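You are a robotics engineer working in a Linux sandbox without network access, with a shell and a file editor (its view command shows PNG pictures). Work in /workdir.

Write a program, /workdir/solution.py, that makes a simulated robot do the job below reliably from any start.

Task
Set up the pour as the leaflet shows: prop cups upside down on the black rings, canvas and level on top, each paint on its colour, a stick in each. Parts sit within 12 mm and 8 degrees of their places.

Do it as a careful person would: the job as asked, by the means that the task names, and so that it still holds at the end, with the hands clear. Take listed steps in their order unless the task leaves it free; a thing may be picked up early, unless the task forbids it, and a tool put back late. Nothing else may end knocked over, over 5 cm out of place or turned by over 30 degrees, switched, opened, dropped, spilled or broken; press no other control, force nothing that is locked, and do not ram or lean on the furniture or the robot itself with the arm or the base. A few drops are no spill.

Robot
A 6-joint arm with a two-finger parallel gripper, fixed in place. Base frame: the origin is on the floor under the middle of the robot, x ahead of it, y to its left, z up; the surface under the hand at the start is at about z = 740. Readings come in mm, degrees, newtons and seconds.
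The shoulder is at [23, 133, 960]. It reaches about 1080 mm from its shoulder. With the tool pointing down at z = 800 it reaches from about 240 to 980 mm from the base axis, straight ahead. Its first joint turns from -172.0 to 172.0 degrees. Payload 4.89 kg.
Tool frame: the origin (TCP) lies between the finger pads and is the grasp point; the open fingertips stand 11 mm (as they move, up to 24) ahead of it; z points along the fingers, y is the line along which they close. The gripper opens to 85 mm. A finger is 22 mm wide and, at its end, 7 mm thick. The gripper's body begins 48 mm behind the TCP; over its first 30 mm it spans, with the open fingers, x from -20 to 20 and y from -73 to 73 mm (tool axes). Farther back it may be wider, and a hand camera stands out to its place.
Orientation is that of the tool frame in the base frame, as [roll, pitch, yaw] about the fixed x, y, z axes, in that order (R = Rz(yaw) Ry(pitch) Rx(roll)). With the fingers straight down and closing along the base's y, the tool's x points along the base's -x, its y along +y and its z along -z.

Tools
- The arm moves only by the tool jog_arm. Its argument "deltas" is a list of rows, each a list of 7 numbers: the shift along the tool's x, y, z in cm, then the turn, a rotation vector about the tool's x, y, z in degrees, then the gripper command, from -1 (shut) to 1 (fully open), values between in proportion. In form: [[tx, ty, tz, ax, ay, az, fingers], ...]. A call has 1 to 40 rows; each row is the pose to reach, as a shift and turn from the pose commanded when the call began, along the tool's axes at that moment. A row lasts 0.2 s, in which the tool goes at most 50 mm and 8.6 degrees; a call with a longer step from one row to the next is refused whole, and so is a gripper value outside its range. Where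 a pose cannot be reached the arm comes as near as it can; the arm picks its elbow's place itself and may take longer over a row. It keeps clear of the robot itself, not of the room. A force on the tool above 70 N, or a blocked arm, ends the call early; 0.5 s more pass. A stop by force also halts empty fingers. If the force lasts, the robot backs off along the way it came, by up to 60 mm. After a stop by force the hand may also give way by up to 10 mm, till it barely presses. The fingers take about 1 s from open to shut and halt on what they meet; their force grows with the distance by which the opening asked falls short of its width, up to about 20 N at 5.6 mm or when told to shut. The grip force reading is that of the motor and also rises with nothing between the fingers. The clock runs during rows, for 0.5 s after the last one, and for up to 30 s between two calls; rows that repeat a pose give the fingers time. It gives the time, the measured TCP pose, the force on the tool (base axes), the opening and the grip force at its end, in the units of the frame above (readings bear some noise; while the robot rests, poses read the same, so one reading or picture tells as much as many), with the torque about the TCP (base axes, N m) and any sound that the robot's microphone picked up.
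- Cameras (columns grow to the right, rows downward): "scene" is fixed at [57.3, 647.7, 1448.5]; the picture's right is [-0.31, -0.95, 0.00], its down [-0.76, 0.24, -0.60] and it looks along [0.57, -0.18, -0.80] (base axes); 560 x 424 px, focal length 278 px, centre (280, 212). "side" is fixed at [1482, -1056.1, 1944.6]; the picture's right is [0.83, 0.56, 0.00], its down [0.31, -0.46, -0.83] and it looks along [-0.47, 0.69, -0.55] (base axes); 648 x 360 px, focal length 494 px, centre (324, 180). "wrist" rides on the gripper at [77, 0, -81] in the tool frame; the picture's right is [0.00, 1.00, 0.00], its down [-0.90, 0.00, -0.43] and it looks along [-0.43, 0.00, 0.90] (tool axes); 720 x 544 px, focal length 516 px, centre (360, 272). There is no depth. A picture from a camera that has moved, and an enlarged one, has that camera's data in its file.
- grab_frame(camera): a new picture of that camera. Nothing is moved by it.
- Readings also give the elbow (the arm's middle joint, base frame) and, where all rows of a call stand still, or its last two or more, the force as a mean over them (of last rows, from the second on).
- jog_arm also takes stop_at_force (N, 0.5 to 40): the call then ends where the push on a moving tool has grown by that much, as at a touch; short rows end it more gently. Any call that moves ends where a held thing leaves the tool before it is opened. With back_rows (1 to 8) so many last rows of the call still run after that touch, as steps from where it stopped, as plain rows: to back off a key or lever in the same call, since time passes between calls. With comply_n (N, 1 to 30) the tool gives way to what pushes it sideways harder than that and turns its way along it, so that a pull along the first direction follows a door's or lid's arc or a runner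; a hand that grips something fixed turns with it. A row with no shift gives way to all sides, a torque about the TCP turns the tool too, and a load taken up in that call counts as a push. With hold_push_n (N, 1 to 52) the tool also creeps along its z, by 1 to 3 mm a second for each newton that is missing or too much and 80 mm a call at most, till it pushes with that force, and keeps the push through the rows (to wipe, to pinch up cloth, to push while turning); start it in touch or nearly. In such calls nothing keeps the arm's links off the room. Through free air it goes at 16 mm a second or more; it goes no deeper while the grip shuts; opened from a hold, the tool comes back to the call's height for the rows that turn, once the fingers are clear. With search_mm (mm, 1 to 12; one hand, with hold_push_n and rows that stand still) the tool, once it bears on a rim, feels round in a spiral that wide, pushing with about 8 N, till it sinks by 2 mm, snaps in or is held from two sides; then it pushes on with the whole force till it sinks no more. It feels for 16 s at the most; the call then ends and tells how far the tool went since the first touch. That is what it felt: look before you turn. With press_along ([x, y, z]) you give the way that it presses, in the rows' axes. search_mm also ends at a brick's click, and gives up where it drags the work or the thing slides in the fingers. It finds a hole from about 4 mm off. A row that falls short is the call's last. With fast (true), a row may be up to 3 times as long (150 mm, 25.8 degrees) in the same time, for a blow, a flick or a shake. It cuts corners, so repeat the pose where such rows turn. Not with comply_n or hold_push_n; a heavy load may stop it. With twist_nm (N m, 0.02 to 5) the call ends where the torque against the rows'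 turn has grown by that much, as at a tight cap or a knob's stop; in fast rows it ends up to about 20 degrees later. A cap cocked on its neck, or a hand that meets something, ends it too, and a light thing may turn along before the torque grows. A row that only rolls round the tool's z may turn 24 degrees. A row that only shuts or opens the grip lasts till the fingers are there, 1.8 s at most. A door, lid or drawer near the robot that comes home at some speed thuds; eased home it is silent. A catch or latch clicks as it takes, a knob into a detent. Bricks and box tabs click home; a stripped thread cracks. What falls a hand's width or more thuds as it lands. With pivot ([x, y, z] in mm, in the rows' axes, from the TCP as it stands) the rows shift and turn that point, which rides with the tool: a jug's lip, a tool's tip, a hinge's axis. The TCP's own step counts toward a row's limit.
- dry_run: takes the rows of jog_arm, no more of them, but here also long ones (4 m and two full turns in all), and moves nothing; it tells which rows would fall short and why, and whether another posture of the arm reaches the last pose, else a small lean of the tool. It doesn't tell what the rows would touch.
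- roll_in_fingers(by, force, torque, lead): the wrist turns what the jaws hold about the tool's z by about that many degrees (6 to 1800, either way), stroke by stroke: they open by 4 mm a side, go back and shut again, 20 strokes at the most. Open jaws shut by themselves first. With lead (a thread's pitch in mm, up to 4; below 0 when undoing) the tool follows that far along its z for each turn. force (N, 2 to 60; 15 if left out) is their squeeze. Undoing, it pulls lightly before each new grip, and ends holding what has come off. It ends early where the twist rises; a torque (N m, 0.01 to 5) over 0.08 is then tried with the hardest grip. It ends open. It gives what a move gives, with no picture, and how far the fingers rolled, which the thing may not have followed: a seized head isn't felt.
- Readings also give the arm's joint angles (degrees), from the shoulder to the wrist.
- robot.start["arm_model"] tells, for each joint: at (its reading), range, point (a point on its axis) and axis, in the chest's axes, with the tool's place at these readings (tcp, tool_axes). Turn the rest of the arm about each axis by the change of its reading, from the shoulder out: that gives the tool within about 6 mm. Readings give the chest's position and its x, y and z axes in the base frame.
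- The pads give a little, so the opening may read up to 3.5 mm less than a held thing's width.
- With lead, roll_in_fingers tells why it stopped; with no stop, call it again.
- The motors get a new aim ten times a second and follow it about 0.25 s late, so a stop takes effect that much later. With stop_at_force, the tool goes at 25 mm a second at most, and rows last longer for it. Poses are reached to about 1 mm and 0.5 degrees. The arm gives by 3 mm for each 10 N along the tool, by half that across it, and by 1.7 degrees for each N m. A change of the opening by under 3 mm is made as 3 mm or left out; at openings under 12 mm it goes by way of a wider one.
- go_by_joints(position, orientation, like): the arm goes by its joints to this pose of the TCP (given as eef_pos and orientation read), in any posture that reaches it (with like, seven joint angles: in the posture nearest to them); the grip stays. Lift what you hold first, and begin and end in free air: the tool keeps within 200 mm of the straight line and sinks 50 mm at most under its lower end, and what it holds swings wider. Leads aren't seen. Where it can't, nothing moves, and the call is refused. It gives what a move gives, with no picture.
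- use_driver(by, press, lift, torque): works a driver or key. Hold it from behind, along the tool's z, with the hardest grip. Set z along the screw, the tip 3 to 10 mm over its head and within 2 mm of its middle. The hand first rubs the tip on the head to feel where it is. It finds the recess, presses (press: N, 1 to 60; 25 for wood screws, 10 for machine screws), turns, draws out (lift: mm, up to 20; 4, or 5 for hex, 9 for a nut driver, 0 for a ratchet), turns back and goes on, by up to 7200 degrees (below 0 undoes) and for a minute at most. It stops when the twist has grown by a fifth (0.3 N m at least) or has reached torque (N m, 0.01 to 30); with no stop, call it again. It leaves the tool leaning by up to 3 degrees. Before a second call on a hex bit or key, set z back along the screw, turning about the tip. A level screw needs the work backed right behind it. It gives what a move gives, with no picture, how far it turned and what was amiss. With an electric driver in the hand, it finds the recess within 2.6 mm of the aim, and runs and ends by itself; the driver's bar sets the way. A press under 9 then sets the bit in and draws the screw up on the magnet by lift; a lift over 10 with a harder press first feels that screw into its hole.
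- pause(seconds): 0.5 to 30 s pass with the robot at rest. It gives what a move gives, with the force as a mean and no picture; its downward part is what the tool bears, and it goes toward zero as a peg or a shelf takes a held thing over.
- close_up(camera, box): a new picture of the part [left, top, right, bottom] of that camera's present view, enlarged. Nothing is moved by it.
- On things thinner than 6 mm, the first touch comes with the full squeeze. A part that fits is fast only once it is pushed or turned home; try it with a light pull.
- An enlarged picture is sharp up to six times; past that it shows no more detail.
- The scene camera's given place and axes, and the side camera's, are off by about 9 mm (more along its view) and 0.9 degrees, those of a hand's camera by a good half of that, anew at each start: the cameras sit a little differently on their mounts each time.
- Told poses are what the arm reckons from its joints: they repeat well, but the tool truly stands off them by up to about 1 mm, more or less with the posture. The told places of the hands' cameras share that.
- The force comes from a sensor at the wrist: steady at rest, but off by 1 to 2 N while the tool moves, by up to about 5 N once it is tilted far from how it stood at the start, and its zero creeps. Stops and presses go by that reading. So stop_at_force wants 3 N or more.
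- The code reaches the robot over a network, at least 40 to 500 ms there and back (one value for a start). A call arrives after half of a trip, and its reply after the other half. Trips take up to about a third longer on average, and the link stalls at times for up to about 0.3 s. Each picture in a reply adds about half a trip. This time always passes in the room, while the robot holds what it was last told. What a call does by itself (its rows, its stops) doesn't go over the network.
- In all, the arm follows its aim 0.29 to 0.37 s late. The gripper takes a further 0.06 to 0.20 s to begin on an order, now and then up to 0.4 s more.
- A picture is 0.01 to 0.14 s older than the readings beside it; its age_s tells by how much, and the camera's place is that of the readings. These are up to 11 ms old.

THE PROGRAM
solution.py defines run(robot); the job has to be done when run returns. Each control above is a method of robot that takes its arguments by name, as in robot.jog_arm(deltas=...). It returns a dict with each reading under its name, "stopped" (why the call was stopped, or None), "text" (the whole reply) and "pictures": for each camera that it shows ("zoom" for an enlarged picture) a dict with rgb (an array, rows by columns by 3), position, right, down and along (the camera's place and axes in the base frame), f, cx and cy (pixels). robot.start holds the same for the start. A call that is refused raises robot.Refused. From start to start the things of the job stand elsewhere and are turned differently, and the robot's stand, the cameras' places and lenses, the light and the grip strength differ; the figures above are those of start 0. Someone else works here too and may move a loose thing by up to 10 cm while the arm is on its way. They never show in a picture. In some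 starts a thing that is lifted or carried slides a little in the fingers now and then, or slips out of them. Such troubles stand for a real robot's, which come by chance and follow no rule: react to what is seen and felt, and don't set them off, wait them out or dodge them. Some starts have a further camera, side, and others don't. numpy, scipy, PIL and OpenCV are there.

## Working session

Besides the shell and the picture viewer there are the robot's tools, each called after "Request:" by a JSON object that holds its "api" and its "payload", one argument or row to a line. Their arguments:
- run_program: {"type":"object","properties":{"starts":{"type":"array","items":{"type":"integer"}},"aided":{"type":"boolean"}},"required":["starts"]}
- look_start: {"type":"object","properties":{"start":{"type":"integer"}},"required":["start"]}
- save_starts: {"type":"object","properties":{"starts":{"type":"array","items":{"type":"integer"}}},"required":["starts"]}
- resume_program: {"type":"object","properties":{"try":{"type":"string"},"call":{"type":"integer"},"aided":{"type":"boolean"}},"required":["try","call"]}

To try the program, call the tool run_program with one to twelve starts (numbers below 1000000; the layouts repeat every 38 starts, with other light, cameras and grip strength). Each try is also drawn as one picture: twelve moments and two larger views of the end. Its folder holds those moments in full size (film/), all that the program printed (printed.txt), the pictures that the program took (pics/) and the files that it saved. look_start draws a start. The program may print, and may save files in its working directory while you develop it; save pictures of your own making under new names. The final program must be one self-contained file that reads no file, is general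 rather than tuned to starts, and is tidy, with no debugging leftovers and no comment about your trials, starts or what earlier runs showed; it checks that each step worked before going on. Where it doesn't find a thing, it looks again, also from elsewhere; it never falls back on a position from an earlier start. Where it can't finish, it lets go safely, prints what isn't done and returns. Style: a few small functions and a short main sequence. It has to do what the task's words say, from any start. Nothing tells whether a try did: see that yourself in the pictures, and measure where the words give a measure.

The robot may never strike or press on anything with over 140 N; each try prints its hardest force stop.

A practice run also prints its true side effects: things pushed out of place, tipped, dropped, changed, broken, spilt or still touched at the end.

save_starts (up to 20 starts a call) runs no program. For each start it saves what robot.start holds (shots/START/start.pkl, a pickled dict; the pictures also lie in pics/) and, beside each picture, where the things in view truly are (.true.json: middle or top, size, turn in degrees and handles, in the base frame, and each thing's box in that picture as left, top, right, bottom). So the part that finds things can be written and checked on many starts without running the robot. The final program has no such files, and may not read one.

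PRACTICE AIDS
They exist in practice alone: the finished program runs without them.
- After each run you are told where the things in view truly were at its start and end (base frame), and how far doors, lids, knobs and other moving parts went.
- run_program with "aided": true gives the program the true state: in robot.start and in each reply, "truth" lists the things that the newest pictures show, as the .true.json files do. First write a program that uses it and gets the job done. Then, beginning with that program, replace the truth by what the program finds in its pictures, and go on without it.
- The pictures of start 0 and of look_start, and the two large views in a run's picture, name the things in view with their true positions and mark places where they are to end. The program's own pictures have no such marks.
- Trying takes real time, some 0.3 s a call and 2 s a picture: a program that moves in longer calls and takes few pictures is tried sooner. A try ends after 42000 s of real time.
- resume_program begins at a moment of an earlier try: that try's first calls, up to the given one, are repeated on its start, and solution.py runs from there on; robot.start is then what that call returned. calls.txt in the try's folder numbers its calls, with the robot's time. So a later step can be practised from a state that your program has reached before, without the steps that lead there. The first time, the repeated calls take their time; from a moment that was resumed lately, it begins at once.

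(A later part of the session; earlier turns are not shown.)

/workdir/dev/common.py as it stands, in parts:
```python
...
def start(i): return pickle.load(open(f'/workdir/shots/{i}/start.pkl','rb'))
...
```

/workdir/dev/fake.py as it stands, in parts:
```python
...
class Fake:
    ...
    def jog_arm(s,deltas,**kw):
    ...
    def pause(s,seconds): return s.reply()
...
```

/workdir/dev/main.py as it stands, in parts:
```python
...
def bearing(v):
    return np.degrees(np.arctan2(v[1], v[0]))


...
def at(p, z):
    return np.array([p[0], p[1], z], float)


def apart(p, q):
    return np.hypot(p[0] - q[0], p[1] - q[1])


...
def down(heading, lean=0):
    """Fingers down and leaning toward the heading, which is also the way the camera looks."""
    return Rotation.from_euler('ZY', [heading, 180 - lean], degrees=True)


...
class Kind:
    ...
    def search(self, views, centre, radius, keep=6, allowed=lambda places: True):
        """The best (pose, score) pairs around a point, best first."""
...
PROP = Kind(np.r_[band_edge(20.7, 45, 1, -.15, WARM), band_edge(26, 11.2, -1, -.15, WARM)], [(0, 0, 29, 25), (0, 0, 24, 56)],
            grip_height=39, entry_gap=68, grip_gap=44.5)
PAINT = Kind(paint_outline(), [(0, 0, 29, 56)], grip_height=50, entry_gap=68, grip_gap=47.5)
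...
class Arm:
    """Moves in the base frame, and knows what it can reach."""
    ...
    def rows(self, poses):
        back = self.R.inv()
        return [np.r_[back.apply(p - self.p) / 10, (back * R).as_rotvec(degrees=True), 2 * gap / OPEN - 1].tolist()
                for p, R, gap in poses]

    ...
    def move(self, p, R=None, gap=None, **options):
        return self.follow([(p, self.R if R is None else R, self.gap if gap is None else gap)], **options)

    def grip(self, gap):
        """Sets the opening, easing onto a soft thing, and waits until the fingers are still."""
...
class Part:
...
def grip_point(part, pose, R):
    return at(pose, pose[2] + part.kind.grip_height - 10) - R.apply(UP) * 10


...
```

Request:
{"api": "run_program", "payload": {
  "starts": [125,128,130,142,134,137],
  "aided": true
}}

```text
start 125: the program ran to its end; ended at 716 s after 327 calls; force stops 0; side effects: none; picture: runs/031_start125/film.png
truly, at the start (base frame, mm): marked pouring tray middle [496.0, 520.0, 746.0], turned -43.0 degrees; empty prop cup middle [373.0, 781.0, 768.0], turned -36.0 degrees; empty prop cup middle [282.0, 873.0, 768.0], turned -33.0 degrees; empty prop cup middle [536.0, 788.0, 768.0], turned -64.0 degrees; empty prop cup middle [430.0, 866.0, 768.0], turned -75.0 degrees; oblong blank canvas middle [242.0, 699.0, 788.0], turned -38.0 degrees; pocket level middle [619.0, 708.0, 754.0], turned -171.0 degrees; pink banded cup middle [958.0, 401.0, 768.0], turned -39.0 degrees; blue banded cup middle [859.0, 129.0, 768.0], turned 113.0 degrees; purple banded cup middle [701.0, 194.0, 768.0], turned 91.0 degrees; teal banded cup middle [765.0, 354.0, 768.0], turned 33.0 degrees
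truly, at the end (base frame, mm): marked pouring tray middle [496.0, 520.0, 746.0], turned -43.0 degrees; empty prop cup middle [336.0, 594.0, 772.0], turned -9.0 degrees; empty prop cup middle [415.0, 677.0, 772.0], turned -48.0 degrees; empty prop cup middle [456.0, 480.0, 772.0], turned -60.0 degrees; empty prop cup middle [535.0, 561.0, 772.0], turned -120.0 degrees; oblong blank canvas middle [434.0, 577.0, 809.0], turned -43.0 degrees; pocket level middle [433.0, 579.0, 831.0], turned -43.0 degrees; pink banded cup middle [594.0, 498.0, 772.0], turned -68.0 degrees; short stir stick middle [535.0, 435.0, 795.0], turned 47.0 degrees; blue banded cup middle [651.0, 445.0, 772.0], turned 37.0 degrees; short stir stick middle [594.0, 380.0, 794.0], turned 45.0 degrees; purple banded cup middle [522.0, 423.0, 772.0], turned 122.0 degrees; short stir stick middle [573.0, 456.0, 745.0], turned 176.0 degrees; teal banded cup middle [580.0, 368.0, 772.0], turned 2.0 degrees; short stir stick middle [870.0, 440.0, 803.0], turned 149.0 degrees; canvas rest block middle [241.0, 699.0, 760.0], turned -38.0 degrees
Stopped because a stick that fell is out of reach. Not done: a stick in each paint; last look.

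start 128: the program ran to its end; ended at 748 s after 312 calls; force stops 0; side effects: none; picture: runs/031_start128/film.png
truly, at the start (base frame, mm): marked pouring tray middle [432.0, 453.0, 746.0], turned 128.0 degrees; empty prop cup middle [303.0, 706.0, 768.0], turned -39.0 degrees; empty prop cup middle [241.0, 768.0, 768.0], turned -58.0 degrees; empty prop cup middle [445.0, 741.0, 768.0], turned -32.0 degrees; empty prop cup middle [348.0, 830.0, 768.0], turned -63.0 degrees; oblong blank canvas middle [188.0, 635.0, 788.0], turned -46.0 degrees; pocket level middle [784.0, 361.0, 754.0], turned -70.0 degrees; pink banded cup middle [680.0, 46.0, 768.0], turned -123.0 degrees; short stir stick middle [661.0, 297.0, 803.0], turned -47.0 degrees; blue banded cup middle [613.0, 219.0, 768.0], turned 20.0 degrees; short stir stick middle [688.0, 268.0, 803.0], turned -47.0 degrees; purple banded cup middle [763.0, 117.0, 768.0], turned 78.0 degrees; short stir stick middle [714.0, 241.0, 803.0], turned 133.0 degrees; teal banded cup middle [966.0, 267.0, 768.0], turned -33.0 degrees; short stir stick middle [741.0, 212.0, 803.0], turned 133.0 degrees; stick holder middle [701.0, 255.0, 758.0], turned -47.0 degrees
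truly, at the end (base frame, mm): marked pouring tray middle [432.0, 453.0, 746.0], turned 128.0 degrees; empty prop cup middle [388.0, 416.0, 772.0], turned -38.0 degrees; empty prop cup middle [478.0, 487.0, 772.0], turned -81.0 degrees; empty prop cup middle [490.0, 286.0, 772.0], turned -24.0 degrees; empty prop cup middle [581.0, 357.0, 772.0], turned -114.0 degrees; oblong blank canvas middle [483.0, 386.0, 809.0], turned -51.0 degrees; pocket level middle [482.0, 390.0, 831.0], turned 128.0 degrees; pink banded cup middle [339.0, 488.0, 772.0], turned -110.0 degrees; short stir stick middle [575.0, 433.0, 749.0], turned 128.0 degrees; blue banded cup middle [289.0, 550.0, 772.0], turned 104.0 degrees; short stir stick middle [689.0, 268.0, 803.0], turned -48.0 degrees; purple banded cup middle [420.0, 552.0, 772.0], turned 123.0 degrees; short stir stick middle [714.0, 241.0, 803.0], turned 134.0 degrees; teal banded cup middle [370.0, 615.0, 772.0], turned 34.0 degrees; short stir stick middle [741.0, 212.0, 803.0], turned 134.0 degrees; stick holder middle [701.0, 254.0, 758.0], turned -47.0 degrees
Stopped because a stick that fell is out of reach. Not done: a stick in each paint; last look.

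start 130: the program ran to its end; ended at 823 s after 363 calls; force stops 0; side effects: none; picture: runs/031_start130/film.png
truly, at the start (base frame, mm): marked pouring tray middle [362.0, 437.0, 746.0], turned -38.0 degrees; empty prop cup middle [239.0, 696.0, 768.0], turned -42.0 degrees; empty prop cup middle [160.0, 774.0, 768.0], turned -48.0 degrees; empty prop cup middle [303.0, 776.0, 768.0], turned -39.0 degrees; empty prop cup middle [217.0, 869.0, 768.0], turned -17.0 degrees; oblong blank canvas middle [52.0, 663.0, 788.0], turned -61.0 degrees; pocket level middle [727.0, 431.0, 754.0], turned 110.0 degrees; pink banded cup middle [862.0, 198.0, 768.0], turned -109.0 degrees; blue banded cup middle [705.0, 30.0, 768.0], turned -157.0 degrees; purple banded cup middle [561.0, 184.0, 768.0], turned -71.0 degrees; teal banded cup middle [666.0, 233.0, 768.0], turned -156.0 degrees
truly, at the end (base frame, mm): marked pouring tray middle [362.0, 437.0, 746.0], turned -38.0 degrees; empty prop cup middle [195.0, 497.0, 772.0], turned -42.0 degrees; empty prop cup middle [265.0, 587.0, 772.0], turned -56.0 degrees; empty prop cup middle [325.0, 394.0, 772.0], turned -51.0 degrees; empty prop cup middle [395.0, 484.0, 772.0], turned -69.0 degrees; oblong blank canvas middle [291.0, 485.0, 809.0], turned -37.0 degrees; pocket level middle [297.0, 491.0, 831.0], turned 142.0 degrees; pink banded cup middle [462.0, 426.0, 772.0], turned -79.0 degrees; short stir stick middle [405.0, 358.0, 797.0], turned 55.0 degrees; blue banded cup middle [524.0, 378.0, 772.0], turned 138.0 degrees; short stir stick middle [467.0, 308.0, 795.0], turned 52.0 degrees; purple banded cup middle [397.0, 344.0, 772.0], turned -49.0 degrees; short stir stick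 middle [472.0, 441.0, 795.0], turned 52.0 degrees; teal banded cup middle [455.0, 294.0, 772.0], turned -177.0 degrees; short stir stick middle [537.0, 392.0, 794.0], turned 50.0 degrees; stick holder middle [712.0, 318.0, 758.0], turned -39.0 degrees
Stopped because these are out of place: stick. Not done: last look.

start 142: the program ran to its end; ended at 725 s after 278 calls; force stops 0; side effects: none; picture: runs/031_start142/film.png
truly, at the start (base frame, mm): marked pouring tray middle [564.0, 409.0, 746.0], turned 137.0 degrees; empty prop cup middle [406.0, 671.0, 768.0], turned -39.0 degrees; empty prop cup middle [318.0, 718.0, 768.0], turned -42.0 degrees; empty prop cup middle [607.0, 768.0, 768.0], turned -20.0 degrees; empty prop cup middle [455.0, 783.0, 768.0], turned -80.0 degrees; oblong blank canvas middle [271.0, 565.0, 788.0], turned -49.0 degrees; pocket level middle [752.0, 492.0, 754.0], turned -51.0 degrees; pink banded cup middle [811.0, 109.0, 768.0], turned -14.0 degrees; blue banded cup middle [724.0, 149.0, 768.0], turned 121.0 degrees; purple banded cup middle [897.0, 59.0, 768.0], turned 148.0 degrees; teal banded cup middle [978.0, 126.0, 768.0], turned 26.0 degrees
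truly, at the end (base frame, mm): marked pouring tray middle [564.0, 409.0, 746.0], turned 137.0 degrees; empty prop cup middle [527.0, 366.0, 772.0], turned -55.0 degrees; empty prop cup middle [605.0, 449.0, 772.0], turned -63.0 degrees; empty prop cup middle [725.0, 336.0, 772.0], turned -50.0 degrees; empty prop cup middle [648.0, 252.0, 772.0], turned -107.0 degrees; oblong blank canvas middle [622.0, 347.0, 809.0], turned -43.0 degrees; pocket level middle [628.0, 350.0, 831.0], turned -43.0 degrees; pink banded cup middle [466.0, 427.0, 772.0], turned 19.0 degrees; short stir stick middle [730.0, 401.0, 749.0], turned 139.0 degrees; blue banded cup middle [407.0, 483.0, 772.0], turned 112.0 degrees; short stir stick middle [882.0, 283.0, 803.0], turned -43.0 degrees; purple banded cup middle [538.0, 504.0, 772.0], turned -175.0 degrees; short stir stick middle [911.0, 255.0, 803.0], turned -44.0 degrees; teal banded cup middle [479.0, 559.0, 772.0], turned 18.0 degrees; short stir stick middle [940.0, 228.0, 803.0], turned -43.0 degrees; leaflet middle [898.0, 604.0, 873.0], turned -47.0 degrees
Stopped because a stick that fell is out of reach. Not done: a stick in each paint; last look.

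start 134: the program ran to its end; ended at 888 s after 401 calls; force stops 0; side effects: none; picture: runs/031_start134/film.png
truly, at the start (base frame, mm): marked pouring tray middle [444.0, 496.0, 746.0], turned -50.0 degrees; empty prop cup middle [323.0, 763.0, 768.0], turned -43.0 degrees; empty prop cup middle [231.0, 854.0, 768.0], turned -46.0 degrees; empty prop cup middle [414.0, 799.0, 768.0], turned -55.0 degrees; empty prop cup middle [410.0, 966.0, 768.0], turned -71.0 degrees; oblong blank canvas middle [168.0, 677.0, 788.0], turned -72.0 degrees; pocket level middle [638.0, 638.0, 754.0], turned 143.0 degrees; pink banded cup middle [899.0, 372.0, 768.0], turned 50.0 degrees; short stir stick middle [739.0, 394.0, 803.0], turned -48.0 degrees; blue banded cup middle [789.0, 182.0, 768.0], turned -164.0 degrees; short stir stick middle [766.0, 364.0, 803.0], turned -48.0 degrees; purple banded cup middle [810.0, 450.0, 768.0], turned 168.0 degrees; short stir stick middle [790.0, 337.0, 803.0], turned 132.0 degrees; teal banded cup middle [576.0, 233.0, 768.0], turned -82.0 degrees; short stir stick middle [817.0, 307.0, 803.0], turned 132.0 degrees; canvas rest block middle [168.0, 677.0, 760.0], turned -72.0 degrees
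truly, at the end (base frame, mm): marked pouring tray middle [444.0, 496.0, 746.0], turned -50.0 degrees; empty prop cup middle [293.0, 590.0, 772.0], turned -102.0 degrees; empty prop cup middle [380.0, 661.0, 772.0], turned -61.0 degrees; empty prop cup middle [398.0, 461.0, 772.0], turned -63.0 degrees; empty prop cup middle [487.0, 533.0, 772.0], turned -63.0 degrees; oblong blank canvas middle [388.0, 558.0, 809.0], turned -51.0 degrees; pocket level middle [388.0, 562.0, 831.0], turned -50.0 degrees; pink banded cup middle [538.0, 464.0, 772.0], turned 58.0 degrees; short stir stick middle [471.0, 411.0, 795.0], turned 41.0 degrees; blue banded cup middle [588.0, 405.0, 772.0], turned 111.0 degrees; short stir stick middle [523.0, 347.0, 794.0], turned -138.0 degrees; purple banded cup middle [458.0, 398.0, 772.0], turned 175.0 degrees; short stir stick middle [551.0, 477.0, 794.0], turned 41.0 degrees; teal banded cup middle [509.0, 336.0, 772.0], turned -27.0 degrees; short stir stick middle [601.0, 418.0, 795.0], turned 43.0 degrees
The pour is set up.

start 137: the program ran to its end; ended at 908 s after 343 calls; force stops 0; side effects: none; picture: runs/031_start137/film.png
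truly, at the start (base frame, mm): marked pouring tray middle [517.0, 433.0, 746.0], turned -46.0 degrees; empty prop cup middle [366.0, 670.0, 768.0], turned -57.0 degrees; empty prop cup middle [294.0, 757.0, 768.0], turned -57.0 degrees; empty prop cup middle [535.0, 681.0, 768.0], turned -17.0 degrees; empty prop cup middle [328.0, 844.0, 768.0], turned -39.0 degrees; oblong blank canvas middle [248.0, 587.0, 788.0], turned -54.0 degrees; pocket level middle [851.0, 391.0, 754.0], turned 177.0 degrees; pink banded cup middle [954.0, 151.0, 768.0], turned -178.0 degrees; short stir stick middle [770.0, 295.0, 803.0], turned -34.0 degrees; blue banded cup middle [618.0, 166.0, 768.0], turned 52.0 degrees; short stir stick middle [803.0, 273.0, 803.0], turned -34.0 degrees; purple banded cup middle [688.0, 212.0, 768.0], turned -42.0 degrees; short stir stick middle [834.0, 253.0, 803.0], turned 146.0 degrees; teal banded cup middle [861.0, 95.0, 768.0], turned 87.0 degrees; short stir stick middle [867.0, 231.0, 803.0], turned 146.0 degrees
truly, at the end (base frame, mm): marked pouring tray middle [517.0, 433.0, 746.0], turned -46.0 degrees; empty prop cup middle [358.0, 517.0, 772.0], turned -12.0 degrees; empty prop cup middle [441.0, 594.0, 772.0], turned -70.0 degrees; empty prop cup middle [473.0, 396.0, 772.0], turned -33.0 degrees; empty prop cup middle [557.0, 474.0, 772.0], turned -62.0 degrees; oblong blank canvas middle [456.0, 492.0, 809.0], turned -46.0 degrees; pocket level middle [455.0, 496.0, 831.0], turned -46.0 degrees; pink banded cup middle [614.0, 408.0, 772.0], turned -151.0 degrees; short stir stick middle [700.0, 237.0, 741.0], turned -173.0 degrees; blue banded cup middle [668.0, 347.0, 772.0], turned -38.0 degrees; short stir stick middle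 [802.0, 273.0, 803.0], turned 7.0 degrees; purple banded cup middle [539.0, 336.0, 772.0], turned -27.0 degrees; short stir stick middle [830.0, 251.0, 803.0], turned 177.0 degrees; teal banded cup middle [595.0, 277.0, 772.0], turned 78.0 degrees; short stir stick middle [864.0, 230.0, 803.0], turned 143.0 degrees; stick holder middle [816.0, 262.0, 758.0], turned -34.0 degrees
Stopped because a stick does not stay in its cup. Not done: a stick in each paint; last look.
```

```bash
cd /workdir && for s in 125 128 130 142 134 137; do echo == $s; grep -E "FALLEN|RESULT|DROP|FORCED|FINAL|saw canvas|saw level|HEARD" runs/031_start$s/log.txt | grep -v -E "saw level.* d0\.|saw canvas.*780.0" | sed 's/add_stick\///g' | cut -c1-170 | head -24; done; python dev/sum.py 031 | cut -c1-420
```

```text
== 125
  FORCED prop cup 61.555936952686956 48
    saw canvas [436.6 592.6 800.0 319.2] d0.9 s0.48 
    saw canvas [433.6 576.2 800.0 316.6] d1.9 s0.47 
    saw level [617.0 706.2 740.0 8.8] d1.0 s0.42 
  FORCED level 20 28.806586857083886 24
    saw level [433.3 577.9 817.0 316.9] d1.2 s0.57 
  FORCED paint cup 369.036301071976 48
  RESULT ok
  RESULT ok
  DROP stick 17 19
  FALLEN [630 451 743] [517 460 743] mid [573 456 743] ways []
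  RESULT a stick that fell is out of reach
== 128
  FORCED prop cup 60.78518910043347 48
    saw canvas [499.5 390.2 800.0 133.3] d2.3 s0.51 
    saw canvas [483.2 385.9 800.0 128.7] d1.2 s0.54 
  FORCED level 20 310.28602800896994 24
    saw level [782.4 362.3 740.0 109.6] d1.5 s0.47 
    saw level [483.1 388.9 817.0 127.9] d2.7 s0.53 
    saw level [481.9 389.6 817.0 127.6] d1.4 s0.61 
  FORCED paint cup 383.25492088540005 48
  DROP stick 8 24
  FALLEN [542 478 743] [610 387 755] mid [576 432 749] ways []
  RESULT a stick that fell is out of reach
== 130
  FORCED prop cup 74.2857608183011 48
    saw canvas [294.4 482.4 800.0 321.7] d6.7 s0.42 
    saw canvas [293.3 487.3 800.0 322.0] d5.0 s0.52 
  FORCED level 20 129.88218047708907 24
    saw level [728.1 431.2 740.0 109.6] d1.6 s0.43 
  FORCED paint cup 366.71652643600083 48
  DROP stick 10 20
  FALLEN [576 314 743] [477 315 800] mid [526 314 772] ways [(179, -8, 59)]
  RESULT ok
  RESULT ok
  RESULT ok
  RESULT ok
  FINAL stirrers [0.30 0.75 0.66 0.76] off [0.5 1.1 0.1 1.3 5.4 0.8 1.1 4.3 1.0 2.6]
== 142
  FORCED prop cup 47.147383697278784 48
    saw canvas [618.2 357.4 800.0 141.1] d5.4 s0.42 
    saw canvas [623.6 346.8 800.0 136.9] d11.9 s0.48 JUMP
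  FORCED level 20 329.7110635479861 24
    saw level [752.3 493.8 740.0 128.8] d1.5 s0.46 
    saw level [628.4 350.7 817.0 137.4] d1.5 s0.55 
    saw level [628.5 349.5 817.0 137.1] d1.2 s0.64 
  FORCED paint cup 377.0663718258588 48
  DROP stick 8 25
    saw level [629.5 349.7 817.0 137.2] d1.0 s0.42 
  FALLEN [688 440 743] [774 366 743] mid [731 403 743] ways []
  RESULT a stick that fell is out of reach
== 134
  FORCED prop cup 62.227682437312225 48
    saw canvas [396.9 573.8 800.0 315.6] d3.2 s0.45 
    saw level [637.8 640.0 740.0 143.0] d1.6 s0.40 
    saw canvas [387.0 559.2 800.0 309.2] d3.5 s0.49 
    saw level [636.5 639.8 740.0 142.9] d1.3 s0.42 
  FORCED level 20 342.856108388639 24
    saw level [386.1 562.9 817.0 310.1] d3.0 s0.51 
    saw level [387.3 563.4 817.0 310.7] d1.3 s0.61 
  FORCED paint cup 377.35421176366975 48
  FORCED paint cup 369.85421176366975 48
  DROP stick 3 21
  FALLEN [722 386 743] [635 312 743] mid [679 349 743] ways [(-139, -40, 90), (-139, -40, 90)]
  RESULT ok
  DROP stick 11 19
  FALLEN [626 337 743] [528 279 743] mid [577 308 743] ways [(30, -40, 90), (30, -40, 90)]
  RESULT ok
  RESULT ok
  RESULT ok
  FINAL stirrers [0.80 0.72 0.59 0.71] off [1.2 0.3 1.1 0.4 1.1 2.0 1.3 1.3 1.1 2.9]
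== 137
  FORCED prop cup 396.25065790135733 48
    saw canvas [443.5 496.2 800.0 313.6] d0.7 s0.52 
    saw canvas [452.9 494.4 800.0 313.7] d9.6 s0.47 JUMP
  FORCED level 20 376.54735751659507 24
    saw level [847.0 390.8 740.0 176.5] d1.8 s0.40 
    saw level [454.9 495.2 817.0 313.9] d2.1 s0.56 
    saw level [453.0 496.0 817.0 314.1] d2.1 s0.60 
  FORCED paint cup 381.32645241820984 48
  DROP stick 3 18
  FALLEN [642 231 743] [756 244 743] mid [699 237 743] ways [(6, -40, 90), (6, -40, 90)]
  FALLEN [643 231 743] [756 244 743] mid [699 238 743] ways [(6, -40, 90), (6, -40, 90)]
  FALLEN [756 244 743] [642 230 743] mid [699 237 743] ways [(6, -40, 90), (6, -40, 90)]
  FALLEN [756 244 743] [643 231 743] mid [699 238 743] ways [(6, -40, 90)]
  FALLEN [756 244 743] [642 230 743] mid [699 237 743] ways [(6, -40, 90)]
  RESULT a stick does not stay in its cup
031_start125 n 327 takes 22 Stopped because a stick that fell is out of reach. Not done: a stick in each paint; last look. | 82 prop cup d72.9 s0.55 | low 248:pai.35
031_start128 n 312 takes 22 Stopped because a stick that fell is out of reach. Not done: a stick in each paint; last look. | 75 STOP put/_travel2/travel g44.4/0.2; 82 prop cup d31.6 s0.55; 239 STOP put/_travel2/travel g49.6/6.0; 240 STOP put/_travel2/travel g45.6/0.1; 247 paint cup d38.7 s0.53; 310 stick holder d8.6 s0.33 | low 310:sti.33
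031_start130 n 363 takes 21 Stopped because these are out of place: stick. Not done: last look. | 297 STOP add_stick/add_stick/stand_stick g2.1/17.1 
031_start134 n 401 takes 21  | 236 seek; 286 STOP add_stick/add_stick/pick_up_stick/move g23.7/0.0; 291 STOP add_stick/add_stick/pick_up_stick/move g14.4/0.2; 296 STOP add_stick/add_stick/pick_up_stick/move g9.9/17.8; 336 STOP add_stick/add_stick/pick_up_stick/move g23.9/0.1; 341 STOP add_stick/add_stick/pick_up_stick/move g15.3/0.1; 346 STOP add_stick/add_stick/pick_up_stick/move g9.9/18.0; 353 STOP add_stick/add_st
031_start137 n 343 takes 18 Stopped because a stick does not stay in its cup. Not done: a stick in each paint; last look. | 151 canvas d9.6 s0.47; 272 stick holder d8.5 s0.43; 275 STOP add_stick/add_stick/pick_up_stick/move g24.4/0.1; 281 stick holder d9.1 s0.67; 287 stick holder d9.5 s0.42; 290 STOP add_stick/add_stick/pick_up_stick/move g24.4/0.1; 296 stick holder d9.5 s0.67; 302 stick holder d8.8 s0.45; 305 STOP a
031_start142 n 278 takes 18 Stopped because a stick that fell is out of reach. Not done: a stick in each paint; last look. | 68 prop cup d64.5 s0.56; 154 canvas d11.9 s0.48 | low 235:pai.33 235:sti.34
```

```bash
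cd /workdir && cat dev/grips.py | head -20; python - <<'E'
import glob,re,numpy as np
from collections import defaultdict
D=defaultdict(list)
for d in sorted(glob.glob('runs/03[01]*')+glob.glob('runs/025*')):
    L=open(d+'/log.txt').read().split('\n')
    for i,l in enumerate(L):
        if 'put/take/grip' in l and 'pau' in l and 'take/grip' not in L[i+1]:
            v=lambda l,k:np.array(re.findall(r'\[([^]]*)\]',l)[k].split(),float)
            g,f=map(float,re.search(r' g([\d.]+)/([\d.]+)',l).groups())
            nxt=next(m for m in L[i+1:] if 'travel' in m); g2,f2=map(float,re.search(r' g([\d.]+)/([\d.]+)',nxt).groups())
            if g>30: D['paint' if v(l,0)[2]>785 and g>46.6 else 'prop',abs(round(v(l,1)[1]/8)*8)].append((f,f2))
for k in sorted(D): a=np.array(D[k]); print(k,len(a),'at grip',np.percentile(a[:,0],[0,50,100]).round(1),'carried',np.percentile(a[:,1],[0,10,50,100]).round(1))
E
awk '/^[0-9]+ /{n=$1} (n>=68&&n<=76)||(n>=232&&n<=241)' runs/031_start128/log.txt | grep -v truth | cut -c1-150
```

```text
import sys,re,glob,numpy as np
rows={}
for d in sorted(sum([glob.glob('/workdir/runs/%s*'%a) for a in sys.argv[1:]],[])):
    L=open(d+'/log.txt').read().split('\n'); kind=None
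    for l in L:
        m=re.search(r' g([\d.]+)/([\d.]+)',l)
        if not m: continue
        g,f=map(float,m.groups())
        if 38<g<53 and re.search('put/(take/grip|travel|move|set_down)',l):
            z=float(re.search(r'\[([^]]*)\]',l).group(1).split()[2])
            if 'take' in l: kind='prop' if z<785 else 'paint'
            rows.setdefault((kind,l.split()[3].split('/')[1]),[]).append((g,f))
for k,v in rows.items():
    v=np.array(v); print(k,len(v),'gap',np.percentile(v[:,0],[0,5,50,95,100]).round(1),'force',np.percentile(v[:,1],[0,1,5,50,95,99,100]).round(1))
('paint', 0) 104 at grip [1.2 3.4 4.9] carried [0.1 2.1 3.1 6. ]
('paint', 8) 10 at grip [2.3 3.5 4.1] carried [0.  2.1 3.3 4.2]
('paint', 16) 2 at grip [2.3 2.8 3.4] carried [2.5 2.5 2.7 2.9]
('paint', 24) 1 at grip [3.6 3.6 3.6] carried [3.6 3.6 3.6 3.6]
('paint', 40) 1 at grip [3.9 3.9 3.9] carried [2.8 2.8 2.8 2.8]
('paint', 48) 6 at grip [1.6 2.8 4.1] carried [1.5 2.1 2.8 4.2]
('prop', 0) 100 at grip [0.5 1.7 3. ] carried [0.2 1.  1.5 3.2]
('prop', 8) 9 at grip [1.1 1.7 2.8] carried [0.1 0.7 1.4 2.2]
('prop', 16) 5 at grip [0.8 1.1 1.9] carried [0.9 0.9 1.4 1.5]
('prop', 24) 1 at grip [2. 2. 2.] carried [1.4 1.4 1.4 1.4]
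('prop', 32) 1 at grip [1.9 1.9 1.9] carried [2. 2. 2. 2.]
('prop', 48) 6 at grip [1.3 2.  2.1] carried [1.1 1.2 1.6 2. ]
68 PIC put/hover/look
    saw prop cup [445.1 741.4 740.0 0.0] d0.4 s0.53 
69 t188 jog2 put/take/move [445 742 830] [180 0 -127] F [0.0 -0.1 0.0] g68.4/0.0  
70 t191 jog7 put/take/move [445 742 779] [180 0 -127] F [0.3 -0.2 0.3] g68.4/0.1  
71 t198 jog25 put/take/grip [445 742 779] [180 -0 -127] F [0.1 -0.1 0.6] g45.2/1.1  
72 t199 jog1 put/take/grip [445 742 779] [180 -0 -127] F [0.3 -0.2 0.5] g45.2/1.2  
73 t200 pau0 put/take/grip [445 742 779] [180 -0 -127] F [0.1 0.1 0.6] g45.2/1.0  
74 t201 pau0 put/take/grip [445 742 779] [180 -0 -127] F [0.4 0.0 0.9] g45.2/1.8  
75 t208 jog30 put/_travel2/travel [511 330 805] [180 1 -145] F [0.7 0.2 0.0] g44.4/0.2 STOP:stopped in row 27: the held thing left the tool; the comma
76 t209 jog1 put/let_go/grip [511 330 805] [-180 0 -145] F [0.4 0.1 0.0] g68.4/0.1  
232 PIC put/hover/look
    saw paint cup [679.4 46.5 740.0 0.0] d0.4 s0.57 
233 t569 jog2 put/take/move [680 46 830] [-180 -0 -172] F [0.4 0.0 0.3] g68.0/0.0  
234 t571 jog6 put/take/move [679 48 790] [-180 -0 -172] F [0.4 -0.2 0.2] g68.0/0.1  
235 t577 jog25 put/take/grip [679 48 790] [-180 0 -172] F [0.4 -0.1 2.8] g49.2/2.7  
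236 t578 jog1 put/take/grip [679 48 790] [-180 0 -172] F [0.4 -0.3 2.7] g49.6/2.6  
237 t580 pau0 put/take/grip [679 48 790] [-180 0 -172] F [0.4 -0.2 2.5] g49.6/2.0  
238 t581 pau0 put/take/grip [679 48 790] [-180 0 -172] F [0.6 -0.3 2.5] g49.2/2.7  
239 t585 jog37 put/_travel2/travel [515 185 819] [-180 0 -164] F [0.6 -0.8 0.4] g49.6/6.0 STOP:stopped in row 15: the held thing left the tool; the co
240 t586 jog23 put/_travel2/travel [487 232 881] [180 0 -160] F [0.6 -0.3 0.5] g45.6/0.1 STOP:stopped in row 5: the held thing left the tool; the comm
241 t588 jog1 put/let_go/grip [487 232 881] [180 0 -160] F [0.9 -0.2 0.6] g68.4/0.0  
```

```bash
cd /workdir && for d in $(ls -d runs/00* runs/01[0-4]* | awk -F_ '!s[$1]++'); do echo "== $d $(wc -l < $d/printed.txt) $(tail -c 3000 $d/solution.py | grep -o -E "grip\([^)]*\)|for g in [^:]*" | sort -u | head -6 | tr '\n' ' ')"; done; head -c 1500 runs/001*/calls.txt | head -8; grep -l -i -E "crush|spoil|dent" runs/*/*.txt | head
```

```text
== runs/002_start1  
== runs/004_start0 51 
== runs/005_start0 0 
== runs/006_start0 32 
== runs/007_start0 99 
== runs/008_start3 59 
== runs/009_start0 4 
== runs/010_start0 3 
== runs/011_start0 4 
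== runs/012_start0 4 
== runs/013_start0 0 
== runs/014_start0 49 bash: runs/002_start1/printed.txt: No such file or directory
tail: cannot open 'runs/002_start1/solution.py' for reading: No such file or directory
head: cannot open 'runs/001*/calls.txt' for reading: No such file or directory
```

```bash
cd /workdir && for d in runs/006_start0 runs/007_start0 runs/008_start3; do echo "== $d"; cut -c1-140 $d/printed.txt | head -52; done; tail -32 runs/007_start0/solution.py
```

```text
== runs/006_start0
<class 'list'> [{'name': 'marked pouring tray', 'centre': [480.0, 392.0, 746.0], 'size': [420.0, 240.0, 12.0], 'yaw': -53.0, 'tilt': 0, 'foo
at p [352.8, 653.2, 792.5] o [-179.9, 0.1, -130.0] F [-0.1, 0.2, 0.5] T [-0.01, -0.03, 0.01] gap 62.6 gf 0.1 q [55.1, 43.0, 0.0, 84.0, 127.1
stopped stopped in row 5: the held thing left the tool; the commanded pose is now the measured one [352. 653. 793.] [352.8, 653.1, 792.7]
grip p [352.8, 653.1, 792.7] o [-179.9, 0.1, -130.0] F [-0.2, 0.3, 0.7] T [-0.02, -0.04, 0.01] gap 47.6 gf 0.9 q [55.1, 43.0, 0.0, 84.0, 127
stopped stopped in row 5: the held thing left the tool; the commanded pose is now the measured one [352. 653. 900.] [351.4, 653.4, 878.7]
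lift p [351.4, 653.4, 878.7] o [-179.9, 0.4, -130.0] F [-0.1, 0.0, 0.6] T [0.0, 0.0, 0.0] gap 42.2 gf 0.0 q [55.2, 36.6, 0.0, 80.9, 118.0, 9
touch p [436.4, 357.5, 787.8] o [-180.0, 0.1, -142.9] F [0.2, -0.2, 0.1] T [0.04, 0.03, 0.0] gap 40.8 gf 0.0 q [28.6, 24.0, 0.0, 120.4, 144.
open p [436.4, 357.5, 787.8] o [-180.0, 0.1, -142.9] F [0.1, 0.1, 0.1] T [0.0, 0.02, 0.0] gap 58.1 gf 0.0 q [28.6, 24.0, 0.0, 120.4, 144.5, 
   truth [('empty pr', [353.0, 652.0, 768.0], -48.0, 180), ('empty pr', [269.0, 738.0, 768.0], -51.0, 180), ('empty pr', [441.0, 739.0, 768.
at p [269.1, 738.0, 793.0] o [-179.9, 0.2, -130.2] F [0.1, 0.1, 0.5] T [0.0, 0.0, 0.02] gap 61.9 gf 0.1 q [64.2, 48.9, 0.0, 72.6, 121.6, 90.
stopped stopped in row 5: the held thing left the tool; the commanded pose is now the measured one [269. 738. 793.] [269.1, 738.0, 793.4]
grip p [269.1, 738.0, 793.4] o [-179.9, 0.2, -130.2] F [-0.1, -0.1, 0.1] T [0.03, -0.03, 0.01] gap 41.5 gf 4.7 q [64.2, 48.9, 0.0, 72.6, 121
stopped stopped in row 4: the held thing left the tool; the commanded pose is now the measured one [269. 738. 900.] [269.1, 737.9, 861.7]
lift p [269.1, 737.9, 861.7] o [-179.9, 0.4, -130.2] F [-0.1, 0.2, 0.5] T [-0.02, -0.04, -0.03] gap 43.2 gf 0.7 q [64.2, 44.3, 0.0, 70.1, 11
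touch p [526.2, 424.5, 788.0] o [-179.9, -0.1, -143.1] F [-0.2, 0.0, 0.5] T [0.01, -0.05, 0.02] gap 39.1 gf 0.1 q [30.1, 34.7, 0.0, 100.8, 1
open p [526.2, 424.5, 788.0] o [-179.9, -0.1, -143.1] F [-0.3, -0.3, 0.5] T [0.05, -0.05, 0.02] gap 58.1 gf 0.1 q [30.1, 34.7, 0.0, 100.8, 1
   truth [('empty pr', [353.0, 652.0, 768.0], -48.0, 180), ('empty pr', [268.0, 737.0, 768.0], -54.0, 180), ('empty pr', [441.0, 739.0, 768.
at p [440.7, 738.9, 792.1] o [-179.9, 0.0, -130.1] F [-0.1, 0.0, 0.2] T [0.01, -0.02, 0.01] gap 61.9 gf 0.1 q [53.5, 57.8, 0.0, 55.2, 112.9,
grip p [440.7, 738.9, 792.1] o [-179.9, 0.0, -130.1] F [0.0, -0.2, 0.2] T [0.03, 0.0, -0.02] gap 36.0 gf 0.1 q [53.5, 57.8, 0.0, 55.2, 112.9
lift p [440.8, 739.2, 899.5] o [-179.9, 0.0, -130.1] F [0.0, -0.5, -0.2] T [0.07, -0.02, 0.0] gap 36.0 gf 0.1 q [53.5, 52.3, 0.0, 49.2, 101.
touch p [427.7, 555.3, 787.7] o [179.8, 0.1, -142.9] F [0.1, 0.0, 0.3] T [0.01, -0.01, 0.01] gap 36.0 gf 0.1 q [44.8, 38.2, 0.0, 94.3, 132.6
open p [427.7, 555.3, 787.7] o [179.8, 0.1, -142.9] F [0.1, 0.0, 0.2] T [0.01, 0.0, 0.01] gap 58.1 gf 0.0 q [44.8, 38.2, 0.0, 94.3, 132.6, 8
   truth [('empty pr', [353.0, 652.0, 768.0], -48.0, 180), ('empty pr', [268.0, 737.0, 768.0], -54.0, 180), ('empty pr', [492.0, 763.0, 768.
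stopped None [407. 865. 900.] [408.5, 837.7, 899.1]
stopped None [407. 865. 793.] [406.8, 853.8, 828.4]
at p [406.8, 853.8, 828.4] o [179.7, 0.5, -131.2] F [0.0, -0.2, -0.1] T [0.03, -0.01, 0.0] gap 61.9 gf 0.0 q [59.5, 81.5, 0.0, 1.6, 83.7, 89
grip p [406.8, 853.9, 828.6] o [179.7, 0.5, -131.2] F [-0.1, -0.3, 0.0] T [0.04, -0.04, 0.01] gap 0.0 gf 14.7 q [59.5, 81.5, 0.0, 1.6, 83.7,
stopped None [407. 865. 900.] [405.7, 853.7, 836.5]
lift p [405.7, 853.7, 836.5] o [179.7, 0.6, -131.2] F [-0.4, 0.1, 0.0] T [-0.01, -0.06, 0.01] gap 0.0 gf 14.0 q [59.5, 81.2, 0.0, 1.2, 83.0,
touch p [339.2, 487.7, 788.2] o [179.7, 0.1, -142.6] F [-0.4, 0.0, -0.1] T [0.01, -0.06, 0.02] gap 0.0 gf 14.5 q [46.3, 27.9, 0.0, 113.3, 14
open p [338.3, 487.9, 788.4] o [179.7, 0.1, -143.1] F [0.1, -0.2, -0.1] T [0.02, -0.02, 0.01] gap 57.5 gf 0.0 q [46.4, 27.9, 0.0, 113.3, 141
   truth [('empty pr', [353.0, 652.0, 768.0], -48.0, 180), ('empty pr', [268.0, 737.0, 768.0], -54.0, 180), ('empty pr', [492.0, 763.0, 768.
== runs/007_start0
   truth [('empty pr', [352.0, 653.0, 768.0], -44.0, 180), ('empty pr', [269.0, 738.0, 768.0], -51.0, 180), ('empty pr', [441.0, 739.0, 768.
at p [352.3, 653.0, 792.7] o [179.9, 0.1, -130.2] F [0.0, 0.6, 0.3] T [-0.07, -0.03, 0.0] gap 62.6 gf 0.1 q [55.1, 43.0, 0.0, 84.1, 127.2, 8
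grip 48 p [352.3, 653.0, 792.7] o [179.9, 0.1, -130.2] F [0.0, -0.1, 0.2] T [0.02, -0.02, 0.01] gap 48.3 gf 0.0 q [55.1, 43.0, 0.0, 84.1, 12
  wait p [352.3, 653.0, 792.7] o [179.9, 0.1, -130.2] F [0.1, 0.0, 0.2] T [0.01, 0.0, 0.01] gap 48.3 gf 0.1 q [55.1, 43.0, 0.0, 84.1, 127.2,
grip 45 p [352.3, 653.0, 792.7] o [179.9, 0.1, -130.2] F [0.0, 0.2, 0.4] T [-0.02, -0.02, 0.01] gap 45.2 gf 0.1 q [55.1, 43.0, 0.0, 84.1, 12
  wait p [352.3, 653.0, 792.7] o [179.9, 0.1, -130.2] F [0.0, 0.0, 0.2] T [0.01, -0.02, 0.01] gap 45.2 gf 0.0 q [55.1, 43.0, 0.0, 84.1, 127.
grip 42 p [352.3, 652.9, 792.9] o [179.9, 0.1, -130.2] F [-0.1, 0.2, 0.2] T [-0.02, -0.03, 0.01] gap 45.9 gf 0.0 q [55.1, 43.0, 0.0, 84.1, 1
  wait p [352.3, 652.9, 792.9] o [179.9, 0.1, -130.2] F [-0.1, 0.3, 0.5] T [-0.03, -0.02, 0.0] gap 42.8 gf 1.1 q [55.0, 43.0, 0.0, 84.1, 127
stopped stopped in row 1: the held thing left the tool; the commanded pose is now the measured one [352. 653. 793.] [352.3, 652.8, 793.1]
grip 39 p [352.3, 652.8, 793.1] o [179.9, 0.1, -130.2] F [0.0, 0.2, 0.1] T [-0.02, -0.02, 0.01] gap 46.2 gf 0.7 q [55.0, 42.9, 0.0, 84.1, 12
  wait p [352.4, 652.9, 793.3] o [179.9, 0.1, -130.2] F [0.0, 0.4, 0.5] T [-0.01, -0.04, 0.01] gap 39.4 gf 2.3 q [55.0, 42.9, 0.0, 84.1, 127
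grip 36 p [352.4, 652.8, 793.5] o [179.9, 0.1, -130.2] F [-0.3, 0.0, 2.7] T [-0.05, -0.06, 0.02] gap 37.7 gf 4.7 q [55.0, 42.9, 0.0, 84.1, 1
  wait p [352.4, 652.8, 793.5] o [179.9, 0.1, -130.2] F [-0.1, 0.1, 2.7] T [-0.04, -0.03, 0.02] gap 37.7 gf 3.9 q [55.0, 42.9, 0.0, 84.1, 12
grip 33 p [352.4, 652.8, 793.7] o [179.9, 0.1, -130.2] F [0.2, -0.2, 2.5] T [-0.01, 0.02, 0.01] gap 35.7 gf 7.5 q [55.0, 42.9, 0.0, 84.1, 12
  wait p [352.4, 652.8, 793.7] o [179.9, 0.1, -130.2] F [-0.3, 0.4, 2.5] T [-0.01, -0.02, -0.01] gap 35.7 gf 6.3 q [55.0, 42.9, 0.0, 84.1, 1
t: 23.3
eef_pos: [352.4, 652.8, 793.7]
orientation: [179.9, 0.1, -130.2]
contact_force: [0.2, -0.2, 2.5]
mean force: [-0.19, 0.05, 2.26]
torque: [-0.01, 0.02, 0.01]
finger_gap: 35.7
grasp_force: 7.5
joint angles: [55.0, 42.9, 0.0, 84.1, 127.1, 89.9, 5.3]
elbow: [220.0, 241.0, 1271.0]
joints allow a turn about the tool's z of: [170.0, -180.0]
chest position: [-0.1, 0.0, 960.1]
chest axes: [[1.0, 0.0, 0.0], [0.0, 1.0, 0.0001], [0.0, -0.0001, 1.0]]
lift p [352.6, 652.9, 795.9] o [179.9, 0.1, -130.2] F [0.0, 0.2, -0.4] T [-0.02, -0.01, -0.01] gap 35.7 gf 6.5 q [55.0, 42.7, 0.0, 84.1, 126
lift p [352.6, 652.9, 798.7] o [179.9, 0.1, -130.2] F [-0.3, 0.3, -0.1] T [-0.02, -0.04, -0.01] gap 35.7 gf 6.7 q [55.0, 42.5, 0.0, 84.0, 12
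lift p [352.4, 652.6, 804.8] o [179.9, 0.1, -130.2] F [0.0, 0.2, -0.5] T [-0.04, -0.01, 0.0] gap 35.7 gf 7.1 q [55.0, 42.0, 0.0, 83.8, 125.9
lift p [352.5, 652.5, 817.9] o [179.9, 0.1, -130.2] F [-0.1, 0.0, -0.3] T [0.01, -0.01, 0.01] gap 35.7 gf 6.6 q [55.0, 41.0, 0.0, 83.4, 124.
lift p [352.4, 652.6, 842.4] o [179.9, 0.1, -130.2] F [-0.3, 0.1, -0.6] T [0.02, -0.06, 0.0] gap 35.7 gf 6.7 q [55.0, 39.1, 0.0, 82.5, 121.7
   truth [('empty pr', [352.0, 653.0, 817.0], -45.0, 180), ('empty pr', [269.0, 738.0, 768.0], -51.0, 180), ('empty pr', [441.0, 739.0, 768.
touch p [352.5, 652.9, 798.0] o [179.9, 0.1, -130.2] F [-0.2, -0.1, 0.0] T [0.03, -0.04, 0.01] gap 35.7 gf 7.3 q [55.0, 42.5, 0.0, 84.0, 126
stopped stopped in row 7: the force on the tool changed by as much as was asked; the commanded pose now lies on the row's line, as far along
touch p [352.4, 652.9, 793.9] o [179.9, 0.1, -130.2] F [-0.7, 0.1, 0.5] T [-0.02, -0.12, 0.0] gap 35.7 gf 7.1 q [55.0, 42.9, 0.0, 84.1, 127.
open p [352.4, 652.9, 793.9] o [179.9, 0.1, -130.2] F [-0.3, -0.1, 0.5] T [0.01, -0.07, 0.01] gap 58.5 gf 0.0 q [55.0, 42.9, 0.0, 84.1, 127.
   truth [('empty pr', [352.0, 653.0, 768.0], -45.0, 180), ('empty pr', [269.0, 738.0, 768.0], -51.0, 180), ('empty pr', [441.0, 739.0, 768.
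at p [268.9, 737.9, 792.8] o [179.9, 0.1, -130.2] F [0.1, 0.3, 0.5] T [-0.02, 0.02, 0.02] gap 62.6 gf 0.0 q [64.1, 48.9, 0.0, 72.6, 121.6, 8
grip 0 p [268.9, 738.1, 794.0] o [179.9, 0.2, -130.2] F [0.2, -0.8, 3.1] T [0.06, 0.03, 0.01] gap 29.9 gf 16.5 q [64.1, 48.8, 0.0, 72.6, 121
  wait p [269.0, 738.1, 794.2] o [180.0, -0.2, -130.2] F [0.1, -0.1, 3.1] T [0.06, 0.02, 0.0] gap 25.2 gf 15.4 q [64.1, 49.0, 0.0, 72.1, 120
t: 46.9
eef_pos: [268.9, 738.1, 794.0]
orientation: [179.9, 0.2, -130.2]
contact_force: [0.2, -0.8, 3.1]
mean force: [-0.14, -0.16, 1.81]
torque: [0.06, 0.03, 0.01]
finger_gap: 29.9
grasp_force: 16.5
joint angles: [64.1, 48.8, 0.0, 72.6, 121.6, 89.9, 14.4]
elbow: [193.0, 291.1, 1240.2]
== runs/008_start3
grip 37 p [344.7, 660.5, 793.3] F [-0.2, 0.4, 0.5] gap 37.9 gf 4.4  
  wait p [344.7, 660.5, 793.3] F [-0.3, 0.2, 0.5] gap 37.9 gf 4.6  
  lift p [345.0, 661.0, 852.8] F [-0.2, 0.0, -0.1] gap 37.9 gf 4.2  
   [([344.0, 660.0, 828.0], 180)]
  touch p [345.1, 661.3, 793.1] F [0.2, 0.2, 0.0] gap 37.9 gf 5.2 stopped in row 8: the force on the tool changed by 
grip 35 p [344.7, 660.7, 793.6] F [0.3, -0.1, 2.6] gap 37.2 gf 5.7  
  wait p [344.7, 660.7, 793.6] F [-0.2, -0.3, 2.3] gap 37.2 gf 5.6  
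  lift p [344.6, 660.9, 853.5] F [-0.2, 0.3, -0.8] gap 37.2 gf 5.6  
   [([344.0, 661.0, 828.0], 180)]
  touch p [345.1, 660.7, 793.7] F [0.3, 0.2, 0.4] gap 37.2 gf 5.7 stopped in row 8: the force on the tool changed by 
grip 34 p [345.1, 660.9, 793.3] F [0.2, -0.1, 0.2] gap 35.5 gf 8.4  
  wait p [345.1, 660.9, 793.3] F [0.1, 0.3, 0.1] gap 35.5 gf 7.6  
  lift p [345.0, 660.9, 853.1] F [-0.1, 0.1, -0.6] gap 35.5 gf 7.8  
   [([345.0, 661.0, 828.0], 180)]
  touch p [344.9, 660.7, 793.2] F [-0.1, 0.1, 0.4] gap 35.5 gf 8.0 stopped in row 8: the force on the tool changed by 
ramp 31 p [344.9, 660.7, 793.3] F [-0.3, 0.0, 0.2] gap 33.1 gf 9.1  crack
  wait p [344.9, 660.7, 793.3] F [-0.1, 0.1, 0.1] gap 33.1 gf 8.6  
ramp 28 p [344.9, 660.7, 793.4] F [0.2, -0.2, 0.2] gap 30.8 gf 11.8  
  wait p [344.9, 660.7, 793.4] F [-0.1, 0.0, 0.2] gap 30.8 gf 11.1  
ramp 25 p [344.7, 660.8, 793.7] F [-0.2, -0.2, 0.8] gap 28.1 gf 12.6  
  wait p [344.7, 660.8, 793.7] F [-0.2, -0.3, 0.6] gap 28.1 gf 12.6  
ramp 22 p [344.6, 660.8, 793.7] F [-0.8, -0.3, 2.6] gap 25.6 gf 14.0  
  wait p [344.6, 660.8, 793.7] F [-0.2, -0.2, 2.5] gap 25.6 gf 14.3  
ramp 19 p [344.6, 660.8, 793.7] F [-0.3, -0.6, 2.5] gap 23.2 gf 15.2  
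  wait p [344.6, 660.9, 793.7] F [-0.4, -0.6, 2.8] gap 23.2 gf 15.1  
ramp 16 p [344.7, 661.0, 793.8] F [-0.7, -0.1, 2.7] gap 23.2 gf 30.8  
  wait p [344.7, 661.1, 793.8] F [-0.5, -0.1, 2.5] gap 23.2 gf 30.8  
grip 50 p [602.9, 120.5, 792.7] F [-0.2, -0.1, 1.9] gap 50.4 gf 2.9  
  wait p [602.9, 120.5, 792.6] F [0.0, 0.0, 1.7] gap 50.4 gf 2.7  
  lift p [602.2, 120.6, 851.9] F [-0.2, 0.2, -0.5] gap 49.9 gf 2.3  
   [([601.0, 120.0, 828.0], 0)]
  touch p [602.8, 120.4, 788.2] F [-0.1, -0.2, 2.7] gap 49.9 gf 2.9 stopped in row 11: the held thing left the tool; t 
grip 48 p [601.6, 120.1, 790.7] F [0.1, 0.3, 2.0] gap 49.2 gf 3.4  
  wait p [601.6, 120.1, 790.6] F [0.1, 0.3, 2.0] gap 49.6 gf 3.1  
  lift p [601.9, 119.9, 850.3] F [-0.6, -0.3, -0.5] gap 49.2 gf 2.9  
   [([602.0, 120.0, 828.0], 0)]
  touch p [602.3, 119.8, 789.8] F [-0.2, 0.2, 0.0] gap 49.2 gf 3.1 stopped in row 9: the force on the tool changed by 
grip 46 p [601.5, 120.3, 790.7] F [-0.5, 0.4, 0.2] gap 47.5 gf 4.9  
  wait p [601.5, 120.3, 790.7] F [-0.4, 0.5, 0.7] gap 47.5 gf 4.7  
  lift p [601.6, 120.4, 850.1] F [0.0, 0.2, -1.0] gap 47.5 gf 4.6  
   [([602.0, 121.0, 828.0], 0)]
  touch p [601.7, 120.3, 790.7] F [-0.1, 0.3, 0.3] gap 47.5 gf 4.7 stopped in row 7: the force on the tool changed by 
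grip 44 p [601.9, 120.3, 791.0] F [-0.2, 0.2, 2.1] gap 46.0 gf 5.8  
  wait p [601.9, 120.3, 791.0] F [0.8, -0.2, 2.3] gap 46.0 gf 7.0  
  lift p [601.9, 119.9, 850.0] F [-0.2, -0.1, -0.9] gap 46.0 gf 7.2  
   [([602.0, 121.0, 827.0], 0)]
  touch p [601.8, 120.4, 790.7] F [-0.6, -0.1, 0.5] gap 46.0 gf 7.1 stopped in row 6: the force on the tool changed by 
ramp 41 p [601.8, 120.4, 791.1] F [-0.7, -0.2, 1.4] gap 43.6 gf 11.3  
  wait p [601.8, 120.4, 791.1] F [-0.7, -0.3, 1.5] gap 43.9 gf 11.3  
ramp 38 p [601.8, 120.4, 791.6] F [-0.5, -0.3, 1.3] gap 41.2 gf 12.8  
  wait p [601.8, 120.4, 791.6] F [-0.7, -0.2, 1.0] gap 41.2 gf 13.1  
ramp 35 p [601.8, 120.4, 791.9] F [0.0, 0.1, 2.9] gap 38.9 gf 15.3  crack
    z=np.array([np.cos(h)*np.cos(t),np.sin(h)*np.cos(t),-np.sin(t)]); x=cam*np.array([-np.sin(h),np.cos(h),0])
    return Rot.from_matrix(np.c_[x,np.cross(z,x),z])

def G(gap): return float(np.clip(gap/42.5-1,-1,1))
def d3(a): return np.array([np.cos(np.radians(a)),np.sin(np.radians(a)),0])
UP=np.array([0,0,1.])
def show(tag,r): print(tag,'p',r['eef_pos'],'o',r['orientation'],'F',r['contact_force'],'T',r['torque'],'gap',r['finger_gap'],'gf',r['grasp_force'],'q',r['joint angles'],r['stopped'] or '',r.get('sound',''))
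def things(r,n): return [t for t in r['truth'] if n in t['name']]
def tell(robot,n,cam='scene'):
    r=robot.grab_frame(camera=cam); print('   truth',[(t['name'][:8],t['centre'],t['yaw'],t['tilt']) for t in things(r,n)]); return r

def run(robot):
    a=Arm(robot); S=robot.start
    r=a.move([420,550,1000],down(45,0))
    for c,(z,sqs) in zip(things(S,'prop')[:3],((793,(48,45,42,39,36,33)),(793,(0,)),(780,(50,44,40,36)))):
        p=np.array(c['centre'])*[1,1,0]
        a.move(p+UP*880,down(50),G(62))
        t=things(tell(robot,'prop','wrist'),'prop'); p=min((np.array(x['centre'])*[1,1,0] for x in t),key=lambda x:np.linalg.norm(x-p))
        a.move(p+UP*880,down(50),G(62))
        show('at',a.move(p+UP*z,step=20))
        for sq in sqs:
            r=a.move(a.p,g=G(sq),hold=0); show('grip %d'%sq,r)
            show('  wait',robot.pause(seconds=0.6))
        print(r['text'])
        robot.grab_frame(camera='wrist')
        for dz in (3,6,12,25,50):
            show('lift',a.move(p+UP*(z+dz),step=5))
        tell(robot,'prop','wrist')
        show('touch',a.move(p+UP*(z+5),step=10))
        show('touch',a.move(p+UP*(z-5),step=1,stop_at_force=3))
        show('open',a.move(a.p,g=G(58),hold=3))
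        a.move(p+UP*900,step=20)
```

```bash
cd /workdir && cat > /tmp/x2.py <<'E'

def run(robot):
    arm=Arm(robot); out=[]
    for name,kind,gaps in (('prop',PROP,np.arange(45,30,-1.5)),('banded',PAINT,np.arange(48,33,-1.5))):
        T=sorted((t for t in robot.start['truth'] if name in t['name']),key=lambda t:np.hypot(*t['centre'][:2]))
        c=np.array(T[0]['centre']); part=Part(name,kind,np.r_[c[:2],740,0]); R=down(bearing(c))
        arm.move(at(arm.p,950),gap=68); arm.move(at(c,950),R); arm.move(at(c,850))
        t=min((np.array(t['centre']) for t in robot.grab_frame(camera='wrist')['truth'] if name in t['name']),key=lambda q:apart(q,c)); part.pose[:2]=t[:2]
        p=grip_point(part,part.pose,R); arm.move(at(p,850)); arm.move(p,step=10,stop_at_force=5); s=name+':'
        for g in gaps:
            heard=[]
            r=robot.jog_arm(deltas=arm.rows([(arm.p,arm.R,x) for x in np.linspace(g+12,g,25)])); heard.append(r.get('heard'))
            for _ in range(3): r=robot.pause(seconds=.5); heard.append(r.get('heard'))
            s+=' %.1f>%.1f/%.1f'%(g,r['finger_gap'],r['grasp_force'])
            if any(heard): s+=' '+str([h for h in heard if h]); break
            robot.jog_arm(deltas=arm.rows([(arm.p,arm.R,64)]*5))
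        print(s); arm.gap=0; arm.grip(68); arm.move(at(p,950))
E
cat dev/main.py /tmp/x2.py > solution.py; python -c "import solution"
```

```text
(no output)
```

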